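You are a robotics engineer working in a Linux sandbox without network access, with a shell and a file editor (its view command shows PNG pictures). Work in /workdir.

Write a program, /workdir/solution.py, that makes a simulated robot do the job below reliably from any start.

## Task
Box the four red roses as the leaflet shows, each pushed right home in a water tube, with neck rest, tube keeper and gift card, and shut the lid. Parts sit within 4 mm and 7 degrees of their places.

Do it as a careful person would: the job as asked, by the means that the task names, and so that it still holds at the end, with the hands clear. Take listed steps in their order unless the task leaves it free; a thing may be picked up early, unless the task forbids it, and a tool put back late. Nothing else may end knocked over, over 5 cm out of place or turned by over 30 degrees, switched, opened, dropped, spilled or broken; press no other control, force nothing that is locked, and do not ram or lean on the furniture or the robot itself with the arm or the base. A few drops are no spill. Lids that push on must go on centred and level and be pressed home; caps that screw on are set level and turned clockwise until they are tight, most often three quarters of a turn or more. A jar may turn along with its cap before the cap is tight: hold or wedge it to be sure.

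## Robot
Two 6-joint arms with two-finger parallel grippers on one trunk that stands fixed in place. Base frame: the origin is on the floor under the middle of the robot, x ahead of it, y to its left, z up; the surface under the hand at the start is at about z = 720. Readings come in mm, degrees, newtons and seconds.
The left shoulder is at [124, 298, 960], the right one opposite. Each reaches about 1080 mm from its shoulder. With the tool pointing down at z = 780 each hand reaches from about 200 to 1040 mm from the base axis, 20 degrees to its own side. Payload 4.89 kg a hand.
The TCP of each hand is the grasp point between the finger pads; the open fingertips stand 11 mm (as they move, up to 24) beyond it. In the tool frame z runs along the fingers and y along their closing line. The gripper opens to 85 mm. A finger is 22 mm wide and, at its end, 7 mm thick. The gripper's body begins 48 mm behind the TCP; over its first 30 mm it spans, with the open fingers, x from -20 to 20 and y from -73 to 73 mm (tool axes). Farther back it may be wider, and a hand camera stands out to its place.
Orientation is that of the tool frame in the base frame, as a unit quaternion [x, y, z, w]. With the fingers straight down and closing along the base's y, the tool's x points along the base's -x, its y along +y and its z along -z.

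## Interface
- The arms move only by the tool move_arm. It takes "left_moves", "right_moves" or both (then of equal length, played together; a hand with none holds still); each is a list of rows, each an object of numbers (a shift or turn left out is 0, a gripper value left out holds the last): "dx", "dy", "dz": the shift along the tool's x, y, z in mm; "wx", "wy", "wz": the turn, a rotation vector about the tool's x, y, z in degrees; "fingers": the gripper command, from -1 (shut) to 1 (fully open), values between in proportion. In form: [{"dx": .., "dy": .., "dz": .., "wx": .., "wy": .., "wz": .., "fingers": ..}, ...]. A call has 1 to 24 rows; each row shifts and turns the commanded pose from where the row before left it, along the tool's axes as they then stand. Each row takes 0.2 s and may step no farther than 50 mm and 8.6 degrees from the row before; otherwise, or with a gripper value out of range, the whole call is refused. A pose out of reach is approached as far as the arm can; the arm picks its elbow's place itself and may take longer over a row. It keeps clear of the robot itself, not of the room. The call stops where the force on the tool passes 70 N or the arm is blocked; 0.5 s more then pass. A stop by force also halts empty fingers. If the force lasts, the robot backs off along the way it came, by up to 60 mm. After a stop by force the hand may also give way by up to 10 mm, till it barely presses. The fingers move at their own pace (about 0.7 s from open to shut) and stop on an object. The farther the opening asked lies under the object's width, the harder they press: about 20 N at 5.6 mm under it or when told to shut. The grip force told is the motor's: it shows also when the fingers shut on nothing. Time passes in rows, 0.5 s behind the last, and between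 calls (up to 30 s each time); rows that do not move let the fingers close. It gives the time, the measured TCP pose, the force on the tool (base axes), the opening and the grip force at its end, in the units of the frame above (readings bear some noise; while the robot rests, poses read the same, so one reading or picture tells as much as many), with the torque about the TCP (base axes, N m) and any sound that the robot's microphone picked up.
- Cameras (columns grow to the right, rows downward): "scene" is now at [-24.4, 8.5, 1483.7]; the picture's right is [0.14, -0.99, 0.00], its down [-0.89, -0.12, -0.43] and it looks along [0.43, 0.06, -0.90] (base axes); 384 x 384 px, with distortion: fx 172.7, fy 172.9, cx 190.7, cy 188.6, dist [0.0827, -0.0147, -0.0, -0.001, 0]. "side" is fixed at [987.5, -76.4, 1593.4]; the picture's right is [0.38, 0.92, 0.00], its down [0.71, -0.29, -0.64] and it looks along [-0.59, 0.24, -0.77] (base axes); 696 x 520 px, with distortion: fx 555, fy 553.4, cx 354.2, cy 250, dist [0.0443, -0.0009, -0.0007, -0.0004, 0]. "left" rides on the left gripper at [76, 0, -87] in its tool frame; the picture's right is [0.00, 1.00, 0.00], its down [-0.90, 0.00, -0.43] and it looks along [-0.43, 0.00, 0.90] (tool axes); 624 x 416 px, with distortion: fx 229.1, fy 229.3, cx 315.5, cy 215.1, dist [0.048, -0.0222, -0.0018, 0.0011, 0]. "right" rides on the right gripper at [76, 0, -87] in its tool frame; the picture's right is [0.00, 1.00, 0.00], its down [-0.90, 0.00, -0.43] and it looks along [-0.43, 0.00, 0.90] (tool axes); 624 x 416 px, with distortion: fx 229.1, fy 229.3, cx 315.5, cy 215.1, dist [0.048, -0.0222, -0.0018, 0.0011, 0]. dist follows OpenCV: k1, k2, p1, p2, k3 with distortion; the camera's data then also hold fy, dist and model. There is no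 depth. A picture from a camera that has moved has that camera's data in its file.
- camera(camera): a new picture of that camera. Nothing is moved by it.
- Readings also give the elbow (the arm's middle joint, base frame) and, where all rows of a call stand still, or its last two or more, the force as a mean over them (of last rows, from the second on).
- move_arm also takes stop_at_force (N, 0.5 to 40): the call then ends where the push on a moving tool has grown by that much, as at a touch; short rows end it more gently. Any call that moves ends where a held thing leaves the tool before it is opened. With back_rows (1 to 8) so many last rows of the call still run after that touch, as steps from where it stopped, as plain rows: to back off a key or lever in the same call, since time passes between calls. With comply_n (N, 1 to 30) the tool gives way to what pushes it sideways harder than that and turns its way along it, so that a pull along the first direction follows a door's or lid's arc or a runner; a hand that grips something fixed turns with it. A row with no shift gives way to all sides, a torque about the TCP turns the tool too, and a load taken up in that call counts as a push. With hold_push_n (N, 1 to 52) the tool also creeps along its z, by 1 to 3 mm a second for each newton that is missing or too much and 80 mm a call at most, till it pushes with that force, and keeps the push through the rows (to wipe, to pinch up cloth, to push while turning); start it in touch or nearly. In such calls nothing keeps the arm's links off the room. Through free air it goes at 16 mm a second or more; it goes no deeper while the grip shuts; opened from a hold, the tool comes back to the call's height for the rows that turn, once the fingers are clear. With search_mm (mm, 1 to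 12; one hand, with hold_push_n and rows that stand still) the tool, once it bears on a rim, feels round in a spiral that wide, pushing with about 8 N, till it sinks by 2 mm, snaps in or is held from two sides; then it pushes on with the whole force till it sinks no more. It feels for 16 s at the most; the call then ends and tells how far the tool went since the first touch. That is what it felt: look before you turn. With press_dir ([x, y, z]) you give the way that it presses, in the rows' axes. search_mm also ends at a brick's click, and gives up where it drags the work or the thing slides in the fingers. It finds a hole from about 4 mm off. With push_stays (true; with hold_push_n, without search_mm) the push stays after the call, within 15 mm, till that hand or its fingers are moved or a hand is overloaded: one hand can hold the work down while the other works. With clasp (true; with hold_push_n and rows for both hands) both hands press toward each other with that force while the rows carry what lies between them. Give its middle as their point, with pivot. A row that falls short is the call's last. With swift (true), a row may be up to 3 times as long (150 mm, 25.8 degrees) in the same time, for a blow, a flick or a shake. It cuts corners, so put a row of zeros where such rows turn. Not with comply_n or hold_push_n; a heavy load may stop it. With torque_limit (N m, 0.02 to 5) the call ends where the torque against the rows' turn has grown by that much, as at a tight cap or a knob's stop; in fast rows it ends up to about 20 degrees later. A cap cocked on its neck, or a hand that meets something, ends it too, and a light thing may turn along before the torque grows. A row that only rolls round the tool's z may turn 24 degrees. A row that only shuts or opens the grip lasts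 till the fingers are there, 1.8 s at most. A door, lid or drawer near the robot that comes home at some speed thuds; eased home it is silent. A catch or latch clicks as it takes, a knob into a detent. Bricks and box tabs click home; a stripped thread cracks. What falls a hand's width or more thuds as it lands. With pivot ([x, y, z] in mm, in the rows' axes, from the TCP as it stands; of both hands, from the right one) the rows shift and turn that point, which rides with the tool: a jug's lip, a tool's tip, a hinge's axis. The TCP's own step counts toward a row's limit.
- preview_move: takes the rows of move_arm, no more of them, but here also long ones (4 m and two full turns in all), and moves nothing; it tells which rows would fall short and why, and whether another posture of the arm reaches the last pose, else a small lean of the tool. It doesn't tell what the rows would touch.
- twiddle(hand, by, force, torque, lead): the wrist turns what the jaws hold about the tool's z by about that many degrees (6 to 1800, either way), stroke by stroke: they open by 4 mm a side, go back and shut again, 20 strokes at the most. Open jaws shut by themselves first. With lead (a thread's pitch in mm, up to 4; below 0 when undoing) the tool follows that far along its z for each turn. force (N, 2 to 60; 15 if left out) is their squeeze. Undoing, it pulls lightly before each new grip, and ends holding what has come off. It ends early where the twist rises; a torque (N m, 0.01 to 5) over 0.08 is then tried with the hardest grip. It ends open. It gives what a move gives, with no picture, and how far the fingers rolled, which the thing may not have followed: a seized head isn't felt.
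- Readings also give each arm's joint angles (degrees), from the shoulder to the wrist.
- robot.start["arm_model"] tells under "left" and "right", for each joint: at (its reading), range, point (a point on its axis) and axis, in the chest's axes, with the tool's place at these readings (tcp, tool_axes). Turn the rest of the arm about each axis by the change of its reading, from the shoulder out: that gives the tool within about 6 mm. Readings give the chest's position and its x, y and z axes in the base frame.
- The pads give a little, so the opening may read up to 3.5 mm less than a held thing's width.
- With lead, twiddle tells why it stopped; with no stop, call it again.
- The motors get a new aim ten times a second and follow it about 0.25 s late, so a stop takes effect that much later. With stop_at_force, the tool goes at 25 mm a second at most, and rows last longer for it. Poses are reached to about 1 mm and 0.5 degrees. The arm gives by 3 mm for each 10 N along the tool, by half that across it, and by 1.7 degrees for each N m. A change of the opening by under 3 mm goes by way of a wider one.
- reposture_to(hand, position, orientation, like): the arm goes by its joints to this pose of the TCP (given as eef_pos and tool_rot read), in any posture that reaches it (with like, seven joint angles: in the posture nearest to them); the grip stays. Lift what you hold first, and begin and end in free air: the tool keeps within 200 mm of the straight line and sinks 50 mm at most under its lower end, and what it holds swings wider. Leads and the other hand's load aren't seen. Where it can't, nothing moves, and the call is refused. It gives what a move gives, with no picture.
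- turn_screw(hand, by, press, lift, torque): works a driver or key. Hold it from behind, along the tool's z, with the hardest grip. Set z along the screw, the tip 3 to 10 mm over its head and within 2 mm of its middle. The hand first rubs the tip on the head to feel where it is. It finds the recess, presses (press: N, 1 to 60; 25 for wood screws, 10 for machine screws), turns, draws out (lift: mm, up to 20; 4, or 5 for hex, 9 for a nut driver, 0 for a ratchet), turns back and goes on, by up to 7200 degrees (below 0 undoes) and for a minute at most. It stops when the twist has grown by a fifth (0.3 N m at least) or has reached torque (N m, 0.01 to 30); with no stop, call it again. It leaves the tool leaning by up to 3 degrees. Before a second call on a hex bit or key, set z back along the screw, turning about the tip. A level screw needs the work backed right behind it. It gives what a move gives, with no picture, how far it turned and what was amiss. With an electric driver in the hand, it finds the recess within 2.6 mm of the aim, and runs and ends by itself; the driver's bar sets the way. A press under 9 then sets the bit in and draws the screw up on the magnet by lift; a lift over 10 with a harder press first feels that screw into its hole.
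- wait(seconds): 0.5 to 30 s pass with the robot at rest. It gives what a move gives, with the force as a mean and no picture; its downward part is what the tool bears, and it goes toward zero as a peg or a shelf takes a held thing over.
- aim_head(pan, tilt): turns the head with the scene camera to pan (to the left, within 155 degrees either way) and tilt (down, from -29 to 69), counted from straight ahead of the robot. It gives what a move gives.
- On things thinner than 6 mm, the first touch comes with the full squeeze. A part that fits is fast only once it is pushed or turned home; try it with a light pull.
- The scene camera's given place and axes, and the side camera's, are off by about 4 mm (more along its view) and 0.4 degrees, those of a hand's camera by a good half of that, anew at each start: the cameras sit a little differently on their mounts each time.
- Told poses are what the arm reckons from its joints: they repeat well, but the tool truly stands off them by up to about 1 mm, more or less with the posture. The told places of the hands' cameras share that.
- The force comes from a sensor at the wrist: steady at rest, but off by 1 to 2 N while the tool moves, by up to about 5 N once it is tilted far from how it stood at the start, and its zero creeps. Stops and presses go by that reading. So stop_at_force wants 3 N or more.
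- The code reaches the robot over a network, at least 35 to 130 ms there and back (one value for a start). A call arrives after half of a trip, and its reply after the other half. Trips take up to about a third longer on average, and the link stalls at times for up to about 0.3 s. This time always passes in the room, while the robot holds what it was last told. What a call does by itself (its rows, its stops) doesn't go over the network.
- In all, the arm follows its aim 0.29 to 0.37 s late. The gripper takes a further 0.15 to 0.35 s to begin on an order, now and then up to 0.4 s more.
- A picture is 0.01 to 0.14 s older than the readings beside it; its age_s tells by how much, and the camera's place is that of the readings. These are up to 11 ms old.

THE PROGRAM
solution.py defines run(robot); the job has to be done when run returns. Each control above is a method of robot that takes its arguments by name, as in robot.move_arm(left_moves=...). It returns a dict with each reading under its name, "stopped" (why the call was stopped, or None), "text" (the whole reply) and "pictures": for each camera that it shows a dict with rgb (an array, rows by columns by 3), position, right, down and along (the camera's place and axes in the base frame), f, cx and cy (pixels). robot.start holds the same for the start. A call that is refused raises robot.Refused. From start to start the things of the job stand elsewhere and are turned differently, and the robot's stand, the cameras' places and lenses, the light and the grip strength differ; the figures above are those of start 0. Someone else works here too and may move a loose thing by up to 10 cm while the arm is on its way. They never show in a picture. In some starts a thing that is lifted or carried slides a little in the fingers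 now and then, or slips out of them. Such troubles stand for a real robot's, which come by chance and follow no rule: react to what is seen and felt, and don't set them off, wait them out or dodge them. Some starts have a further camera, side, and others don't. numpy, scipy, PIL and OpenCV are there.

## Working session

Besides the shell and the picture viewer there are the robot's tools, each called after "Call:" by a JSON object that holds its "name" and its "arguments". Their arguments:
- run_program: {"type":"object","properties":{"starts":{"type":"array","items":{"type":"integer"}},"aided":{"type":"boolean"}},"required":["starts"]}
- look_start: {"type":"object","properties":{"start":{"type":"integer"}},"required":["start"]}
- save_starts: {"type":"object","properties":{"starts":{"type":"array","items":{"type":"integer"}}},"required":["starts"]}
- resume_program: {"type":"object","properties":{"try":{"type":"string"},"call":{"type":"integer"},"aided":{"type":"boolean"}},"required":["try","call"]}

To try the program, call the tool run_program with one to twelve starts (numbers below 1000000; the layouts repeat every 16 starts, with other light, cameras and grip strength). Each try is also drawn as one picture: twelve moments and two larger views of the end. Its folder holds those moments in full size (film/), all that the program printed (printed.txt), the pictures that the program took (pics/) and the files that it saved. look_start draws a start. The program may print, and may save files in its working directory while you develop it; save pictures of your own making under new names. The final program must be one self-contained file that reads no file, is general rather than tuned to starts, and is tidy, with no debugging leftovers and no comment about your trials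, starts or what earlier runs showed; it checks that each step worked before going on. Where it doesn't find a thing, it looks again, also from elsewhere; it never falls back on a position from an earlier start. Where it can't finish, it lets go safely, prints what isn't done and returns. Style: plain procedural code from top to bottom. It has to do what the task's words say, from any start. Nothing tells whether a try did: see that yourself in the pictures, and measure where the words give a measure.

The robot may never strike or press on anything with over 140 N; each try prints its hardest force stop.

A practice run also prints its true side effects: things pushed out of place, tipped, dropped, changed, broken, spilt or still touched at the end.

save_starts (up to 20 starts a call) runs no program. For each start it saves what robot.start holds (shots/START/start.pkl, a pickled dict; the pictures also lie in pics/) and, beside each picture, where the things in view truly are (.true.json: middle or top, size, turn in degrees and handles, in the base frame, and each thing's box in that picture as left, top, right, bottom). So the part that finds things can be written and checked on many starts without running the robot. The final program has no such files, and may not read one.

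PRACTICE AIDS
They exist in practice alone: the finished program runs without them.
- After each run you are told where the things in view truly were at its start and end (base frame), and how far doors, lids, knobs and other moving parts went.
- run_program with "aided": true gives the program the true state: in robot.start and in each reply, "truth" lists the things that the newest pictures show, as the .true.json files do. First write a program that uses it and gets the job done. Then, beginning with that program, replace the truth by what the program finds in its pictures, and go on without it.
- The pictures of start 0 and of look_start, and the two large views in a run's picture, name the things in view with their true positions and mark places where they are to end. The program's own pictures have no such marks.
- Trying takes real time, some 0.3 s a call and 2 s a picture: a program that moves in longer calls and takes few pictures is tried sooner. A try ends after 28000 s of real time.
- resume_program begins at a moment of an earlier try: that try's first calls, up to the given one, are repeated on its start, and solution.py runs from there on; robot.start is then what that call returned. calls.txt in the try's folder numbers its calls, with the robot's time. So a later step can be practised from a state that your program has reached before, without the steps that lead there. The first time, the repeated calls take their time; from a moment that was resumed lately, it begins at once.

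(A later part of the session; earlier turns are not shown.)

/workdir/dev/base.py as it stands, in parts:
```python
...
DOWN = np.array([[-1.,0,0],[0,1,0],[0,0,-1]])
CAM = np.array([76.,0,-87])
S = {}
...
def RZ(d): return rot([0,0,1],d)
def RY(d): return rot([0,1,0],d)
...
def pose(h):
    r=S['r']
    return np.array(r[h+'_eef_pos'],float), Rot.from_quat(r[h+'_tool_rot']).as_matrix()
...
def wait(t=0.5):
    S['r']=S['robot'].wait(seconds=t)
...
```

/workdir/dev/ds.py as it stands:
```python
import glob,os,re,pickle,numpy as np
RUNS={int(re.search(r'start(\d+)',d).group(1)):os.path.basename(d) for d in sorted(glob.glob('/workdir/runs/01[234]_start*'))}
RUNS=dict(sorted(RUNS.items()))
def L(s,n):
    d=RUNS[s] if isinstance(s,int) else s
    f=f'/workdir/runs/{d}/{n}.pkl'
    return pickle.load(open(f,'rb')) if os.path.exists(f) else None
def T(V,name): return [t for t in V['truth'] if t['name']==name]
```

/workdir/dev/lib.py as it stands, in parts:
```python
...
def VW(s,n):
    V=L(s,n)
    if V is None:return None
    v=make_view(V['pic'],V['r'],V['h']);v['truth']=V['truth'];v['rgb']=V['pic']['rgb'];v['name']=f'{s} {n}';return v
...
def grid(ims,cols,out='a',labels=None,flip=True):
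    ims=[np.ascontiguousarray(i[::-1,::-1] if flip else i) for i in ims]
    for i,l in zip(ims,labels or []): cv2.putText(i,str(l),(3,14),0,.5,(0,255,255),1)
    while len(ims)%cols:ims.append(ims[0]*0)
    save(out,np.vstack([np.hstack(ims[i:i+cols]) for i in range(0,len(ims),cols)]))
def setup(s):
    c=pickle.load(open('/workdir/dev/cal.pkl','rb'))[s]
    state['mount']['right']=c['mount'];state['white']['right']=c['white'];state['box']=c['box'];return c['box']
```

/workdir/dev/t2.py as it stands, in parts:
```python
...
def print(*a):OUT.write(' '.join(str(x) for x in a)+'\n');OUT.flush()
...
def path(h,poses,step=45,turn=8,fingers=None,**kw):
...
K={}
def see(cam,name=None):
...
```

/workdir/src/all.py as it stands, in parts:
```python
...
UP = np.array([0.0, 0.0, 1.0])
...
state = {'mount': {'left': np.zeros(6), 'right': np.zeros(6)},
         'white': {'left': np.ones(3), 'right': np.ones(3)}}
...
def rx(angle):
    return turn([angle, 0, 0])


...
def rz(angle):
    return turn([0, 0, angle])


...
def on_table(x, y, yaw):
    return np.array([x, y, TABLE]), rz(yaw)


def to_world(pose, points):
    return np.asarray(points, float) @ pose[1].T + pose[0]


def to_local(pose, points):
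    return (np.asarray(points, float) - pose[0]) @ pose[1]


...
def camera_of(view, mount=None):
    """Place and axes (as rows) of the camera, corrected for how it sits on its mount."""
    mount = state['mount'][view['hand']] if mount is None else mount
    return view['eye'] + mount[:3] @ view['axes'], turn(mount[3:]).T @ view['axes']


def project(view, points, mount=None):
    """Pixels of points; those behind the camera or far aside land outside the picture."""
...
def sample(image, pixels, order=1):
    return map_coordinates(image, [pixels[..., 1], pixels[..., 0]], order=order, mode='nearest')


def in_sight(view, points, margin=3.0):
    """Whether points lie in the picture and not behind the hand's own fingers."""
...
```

View /workdir/pics/a.png

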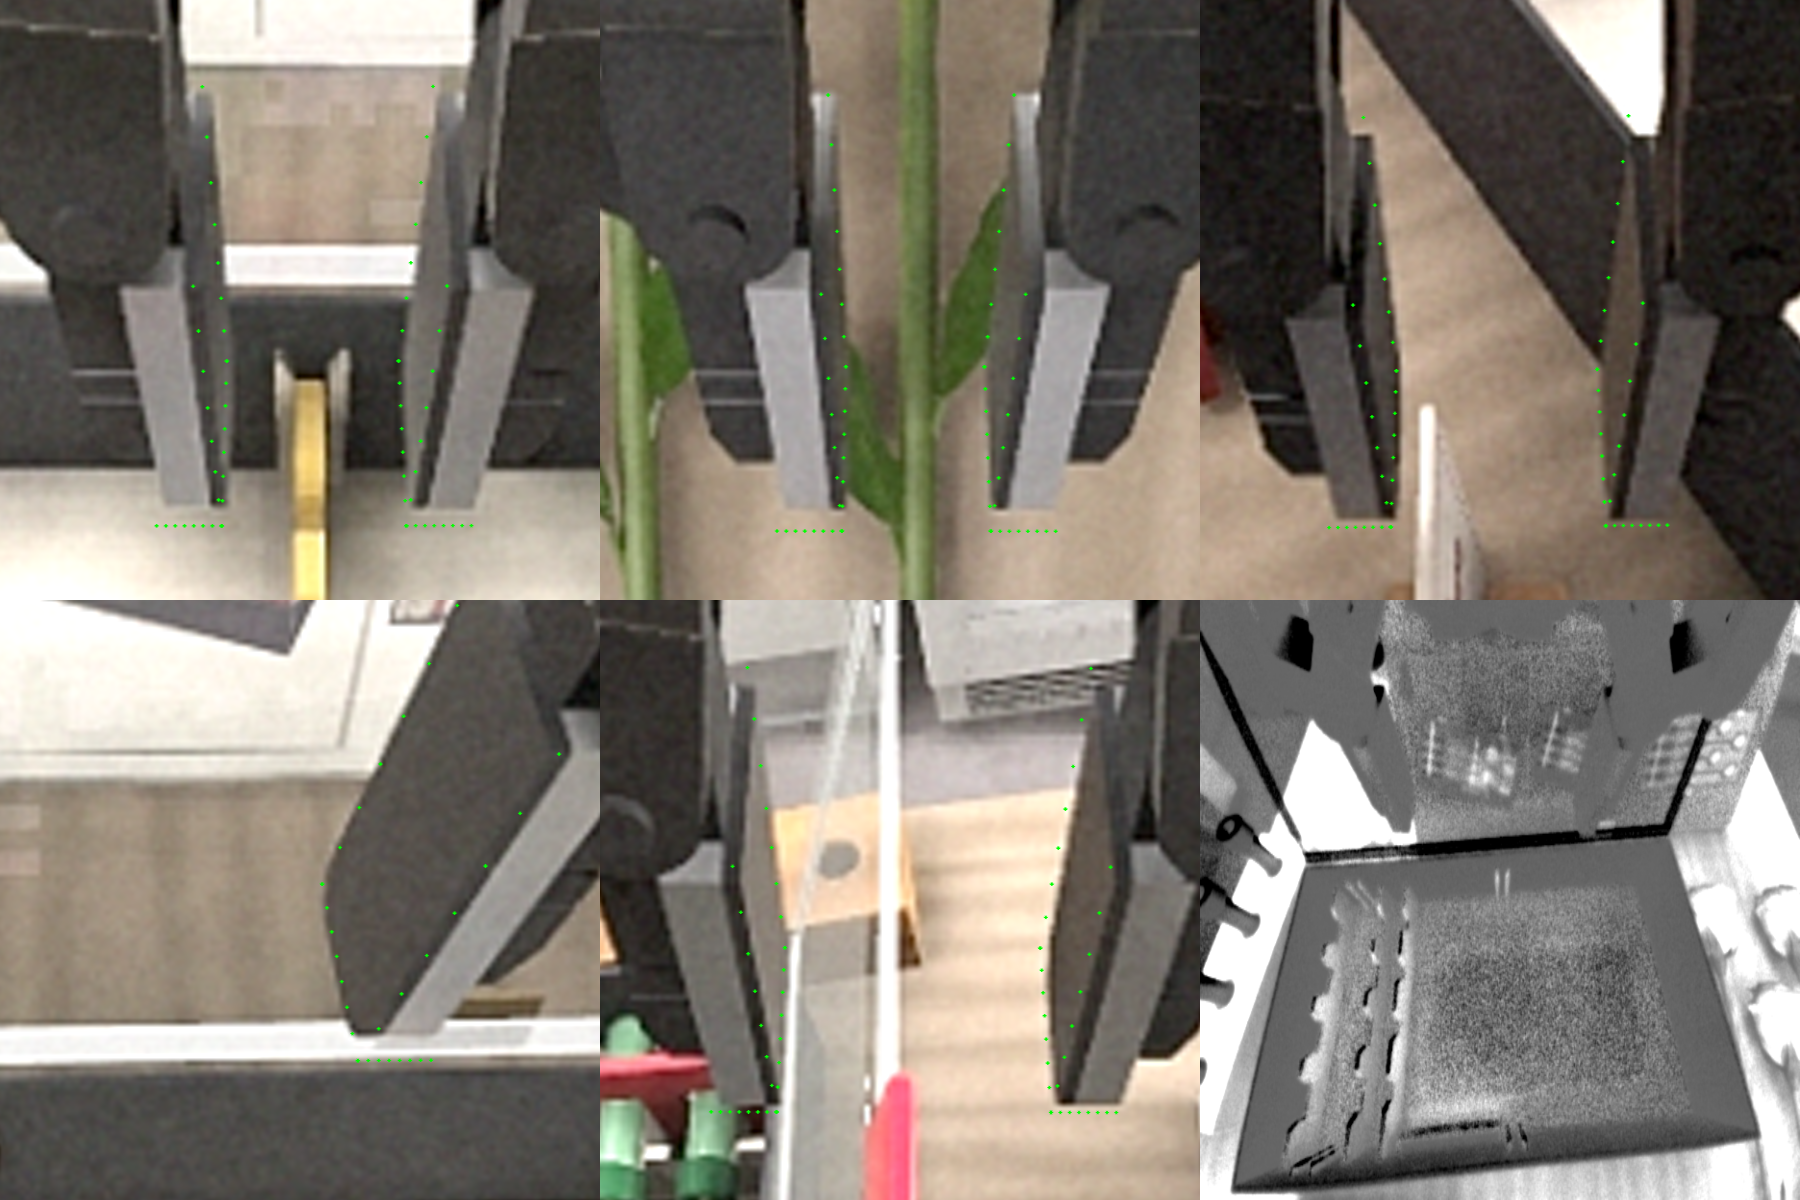

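```bash
cd /workdir/dev; cat > e4.py <<'E'
from lib import *
from collections import defaultdict
D=defaultdict(list)
def feat(v):
    w=cv2.GaussianBlur(v['light'],(0,0),.7)/state['white']['right']+0.004
    return np.dstack([np.log(w[...,0]/w[...,1]),np.log(w[...,1]/w[...,2]),np.log(w.mean(2))])
def add(k,v,P):
    P=np.array(P,float).reshape(-1,3);P=P[in_sight(v,P)]
    if len(P): F=v['F'];px=project(v,P);D[k]+=list(np.array([sample(F[...,i],px) for i in range(3)]).T)
for s in RUNS:
    if s in(9,10,15):continue
    box=on_table(*setup(s))
    for n in ['sv_c','rack','neck_pre','neck_over','card_pre','r1_pre0','r1_over','r1_box','tube_pre','tube_over','full']:
        v=VW(s,n)
        if v is None:continue
        v['F']=feat(v);eye=camera_of(v)[0]
        for t in v['truth']:
            c=np.array(t['centre']);nm=t['name']
            if 'yaw' not in t:continue
            P=(c,rz(t['yaw']));side=np.sign(to_local(P,eye)[1])
            if nm=='neck rest' and n in('sv_c','neck_pre','neck_over'): add('yel top',v,to_world(P,[(u,0,19) for u in(-72,-34,0,34,72)]))
            if nm=='neck rest' and n in('tube_over',): add('yel side',v,to_world(P,[(u,3*side,5) for u in(-72,-34,0,34,72)]))
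            if nm=='tube keeper' and n in('sv_c','tube_pre','tube_over'): add('red top',v,to_world(P,[(u,0,27) for u in range(-70,71,20)]))
            if nm=='tube keeper' and n in('rack','full','neck_pre'): add('red side',v,to_world(P,[(u,3*side,18) for u in range(-70,71,20)]))
            if nm=='gift card' and n in('sv_c',): add('card',v,to_world((c,P[1]@rx(9)),[(u,0,z) for u in(-25,0,25) for z in (-15,15)]))
            if nm=='gift card' and n=='sv_c': add('table',v,[(c[0]+x,c[1]+y,720) for x in (-30,0,30) for y in (60,75)]);add('holder',v,to_world(P,[(u,13,-17) for u in(-20,0,20)]))
            if nm=='water tube' and n=='rack': add('cap top',v,[c+[8.7*np.cos(a),8.7*np.sin(a),38.5] for a in range(6)]);add('rack',v,[c+[23,0,-10],c+[0,-22,-10]])
            if nm=='water tube' and n in('r1_over','r1_box','full'):
                ax=UP if t['tilt']<20 else box[1][:,0]
                if n!='r1_over' and t['tilt']<20 or n=='r1_over' and t['tilt']>20:continue
                add('cap '+('up' if ax[2] else 'flat'),v,[c+ax*30]);add('body '+('up' if ax[2] else 'flat'),v,[c+ax*12])
            if 'red rose' in nm and n in('sv_c','r1_pre0'):
                Ln=t['size'][2];tip=np.r_[c[0]-Ln/2+1,c[1],723];ax=np.array([1,0,20/(Ln-26)])
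                if n=='sv_c':add('head',v,[tip+ax*(Ln-22)+[0,y,15] for y in(-10,0,10)])
                add('stem '+n,v,[tip+ax*k for k in(10,30,50,70)])
        if n=='sv_c': add('floor',v,to_world(box,[(u,w,3) for u in(-50,50,150) for w in(0,50)]));add('wall',v,to_world(box,[(u,80,30) for u in(-50,50,150)]));add('room',v,[(400,y,0) for y in(-1200,-1100)])
        if n in('neck_pre','tube_pre'):
            t=T(v,'tube keeper')[0];add('block',v,to_world((t['centre'],rz(t['yaw'])),[(u,-14,-15) for u in(30,50)]))
for k in D:
    a=np.percentile(D[k],[5,25,50,75,95],axis=0);print('%-13s'%k,len(D[k]),'rg',a[:,0],'gb',a[:,1],'L',a[[0,2,4],2])
E
python e4.py
```

```text
yel top       189 rg [0.2  0.24 0.27 0.31 0.36] gb [0.8  0.89 1.05 1.17 1.38] L [-1.25 -0.38 -0.01]
red top       284 rg [1.54 1.74 2.04 2.41 2.78] gb [-0.68 -0.54 -0.4  -0.3  -0.19] L [-1.91 -1.11 -0.84]
card          99 rg [-0.03  0.    0.02  0.07  0.12] gb [-0.09 -0.05 -0.02  0.03  0.1 ] L [-1.65 -0.2   0.49]
table         98 rg [0.19 0.21 0.24 0.29 0.42] gb [0.21 0.24 0.26 0.29 0.33] L [-3.2  -1.45 -0.98]
holder        51 rg [0.41 0.48 0.52 0.61 0.66] gb [0.29 0.42 0.48 0.55 0.71] L [-2.04 -1.69 -1.31]
head          195 rg [2.59 2.96 3.09 3.2  3.38] gb [-0.85 -0.77 -0.7  -0.62 -0.35] L [-2.61 -2.18 -1.81]
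stem sv_c     272 rg [-0.17 -0.11 -0.07 -0.02  0.09] gb [0.5  0.67 0.78 0.88 1.03] L [-3.31 -2.34 -1.86]
floor         102 rg [-0.01 -0.    0.    0.01  0.03] gb [-0.02 -0.    0.01  0.02  0.04] L [-0.72 -0.12  0.19]
wall          51 rg [-0.04  0.    0.03  0.05  0.08] gb [-0.04  0.01  0.03  0.07  0.08] L [-4.17 -3.38 -1.82]
room          34 rg [0.03 0.05 0.06 0.08 0.16] gb [-0.12 -0.11 -0.1  -0.09  0.05] L [-1.65 -1.17 -0.71]
cap top       408 rg [-1.63 -1.43 -1.21 -0.84 -0.2 ] gb [0.61 0.76 0.83 0.89 0.99] L [-2.73 -2.02 -1.39]
rack          136 rg [-1.56  0.45  0.52  0.57  0.61] gb [0.36 0.5  0.62 0.72 0.95] L [-3.08 -1.46 -0.95]
red side      213 rg [1.73 1.95 2.08 2.26 3.16] gb [-0.77 -0.2  -0.11 -0.01  0.24] L [-3.81 -3.09 -1.66]
block         64 rg [0.52 0.59 0.66 0.75 0.83] gb [0.53 0.63 0.71 0.79 1.01] L [-3.41 -2.   -0.97]
stem r1_pre0  208 rg [-0.42 -0.38 -0.34 -0.3  -0.23] gb [0.73 0.9  1.03 1.15 1.28] L [-3.82 -2.51 -1.96]
cap up        53 rg [-1.56 -1.47 -1.36 -1.15 -0.88] gb [0.62 0.84 0.95 1.05 1.13] L [-4.76 -4.08 -3.01]
body up       51 rg [-0.81 -0.75 -0.67 -0.47 -0.32] gb [0.63 0.72 0.78 0.84 0.91] L [-4.16 -3.29 -2.45]
cap flat      93 rg [-1.78 -1.58 -1.48 -1.41 -1.33] gb [0.76 0.81 0.85 0.92 0.98] L [-2.62 -2.23 -1.88]
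body flat     93 rg [-0.76 -0.73 -0.7  -0.66 -0.59] gb [0.27 0.34 0.37 0.42 0.44] L [-1.09 -0.67 -0.07]
yel side      75 rg [0.35 0.43 0.45 0.47 0.51] gb [1.06 1.34 1.41 1.49 1.54] L [-3.74 -2.12 -1.49]
```

```bash
cd /workdir/dev; ls ../runs/014_start10/*lost* ../runs/014_start4/*lost* | xargs -n1 basename | tr '\n' ' '; cat >> lib.py <<'E'
def ortho(v,pose,xr,yr,sc=5,ax=(0,2),off=0,gain=1.3):
    xs=np.arange(xr[0],xr[1],1/sc);ys=np.arange(yr[1],yr[0],-1/sc);P=np.full((len(ys),len(xs),3),float(off));P[...,ax[0]]=xs[None];P[...,ax[1]]=ys[:,None]
    uv=project(v,to_world(pose,P)).astype(np.float32);im=cv2.remap(np.clip(255*(v['rgb'][:,:,::-1]/255*gain)**0.8,0,255).astype(np.uint8),uv[...,0],uv[...,1],cv2.INTER_CUBIC);ov=im.copy()
    for x in range(int(np.ceil(xr[0]/10))*10,int(xr[1]),10): X=int((x-xr[0])*sc);cv2.line(ov,(X,0),(X,9999),(255,200,0),1);cv2.putText(im,str(x),(X-10,12),0,0.4,(0,255,255),1)
    for y in range(int(np.ceil(yr[0]/10))*10,int(yr[1]),10): Y=int((yr[1]-y)*sc);cv2.line(ov,(0,Y),(9999,Y),(255,200,0),1);cv2.putText(im,str(y),(0,Y+4),0,0.4,(0,255,255),1)
    return cv2.addWeighted(im,.7,ov,.3,0)
E
cat > e5.py <<'E'
from lib import *
ims=[]
setup(10);v=VW(10,'neck_lost0');t=T(v,'neck rest')[0];ims.append(ortho(v,(np.array(t['centre']),rz(t['yaw'])@rx(90)),(-90,90),(-35,35),off=3))
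for s,n,nm in ((12,'r0_laid','neck rest'),(12,'tube_pre','neck rest'),(3,'tube_sq','neck rest'),(12,'r3_box','tube keeper'),(12,'lid_pre','tube keeper'),(12,'r3_box','gift card'),(7,'neck_pre','tube keeper')):
    setup(s);v=VW(s,n);t=(T(v,nm) or [None])[0]
    if t is None: print('no',s,n);continue
    P=(np.array(t['centre']),rz(t['yaw']));ims.append(ortho(v,P,(-90,90),(-35,35),off=t['size'][1]/2*np.sign(to_local(P,v['eye'])[1])))
grid(ims,2,flip=False)
E
python e5.py
```

```text
neck_lost0.pkl neck_lostv0.pkl r0_lost0.pkl r0_lostv0.pkl card_lost0.pkl card_lostv0.pkl r2_lost0.pkl r2_lostv0.pkl r3_lost0.pkl r3_lostv0.pkl 
```

View /workdir/pics/a.png

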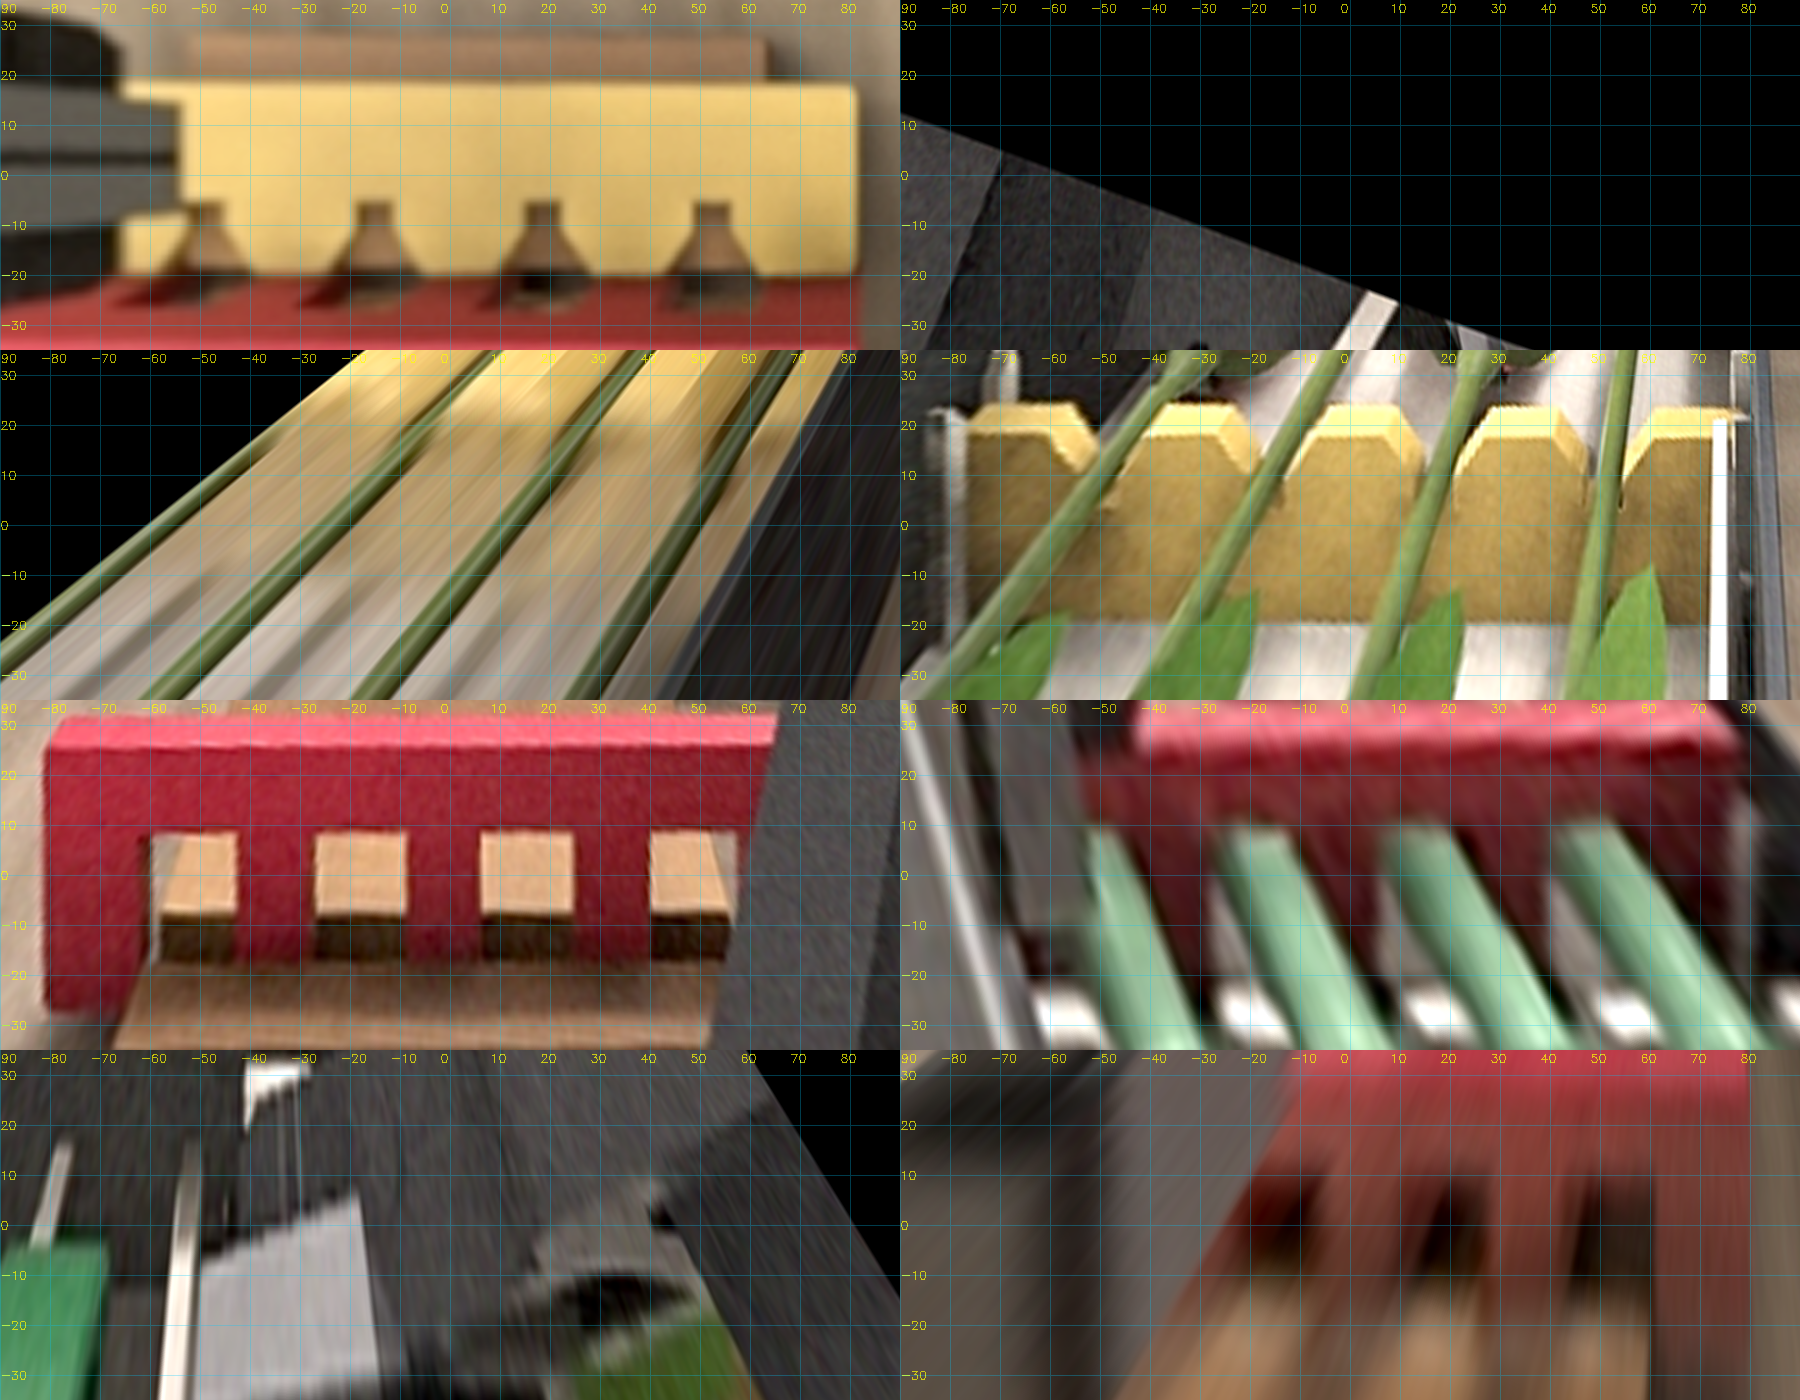

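```bash
cd /workdir; cat > dev/t3.py <<'E'
def job():
    S['tag']='start'
    for h in('left','right'):
        p,R=pose(h);path(h,[(np.r_[p[:2],1100],DOWN)],fingers=85)
    path('left',[([500,330,1350],DOWN),([350,245,1440],DOWN)])
    path('right',[([450,-60,1130],RY(8)@DOWN)])
    n=see('right','sv_c');K.update(n)
    o,B=box()
    def view(name,c,R,gap):
        path('right',[(c-R@CAM,R)],fingers=gap);wait();see('right',name)
    view('calC',o+B@[60,-30,250],DOWN,40)
    view('calA',o+B@[-40,0,215],RZ(-90)@DOWN,60)
    view('calD',o+B@[110,-70,215],RZ(0)@DOWN,20)
    view('calB',o+B@[160,0,215],RZ(90)@DOWN,20)
    view('front',o+B@[0,-20,340],RY(30)@DOWN,85)
    view('roses',o+B@[280,-60,380],RY(10)@DOWN,85)
    view('rack',o+B@[-230,-50,330],RY(15)@DOWN,85)
E
cat dev/base.py dev/t2.py dev/t3.py > solution.py
```

```text
(no output)
```

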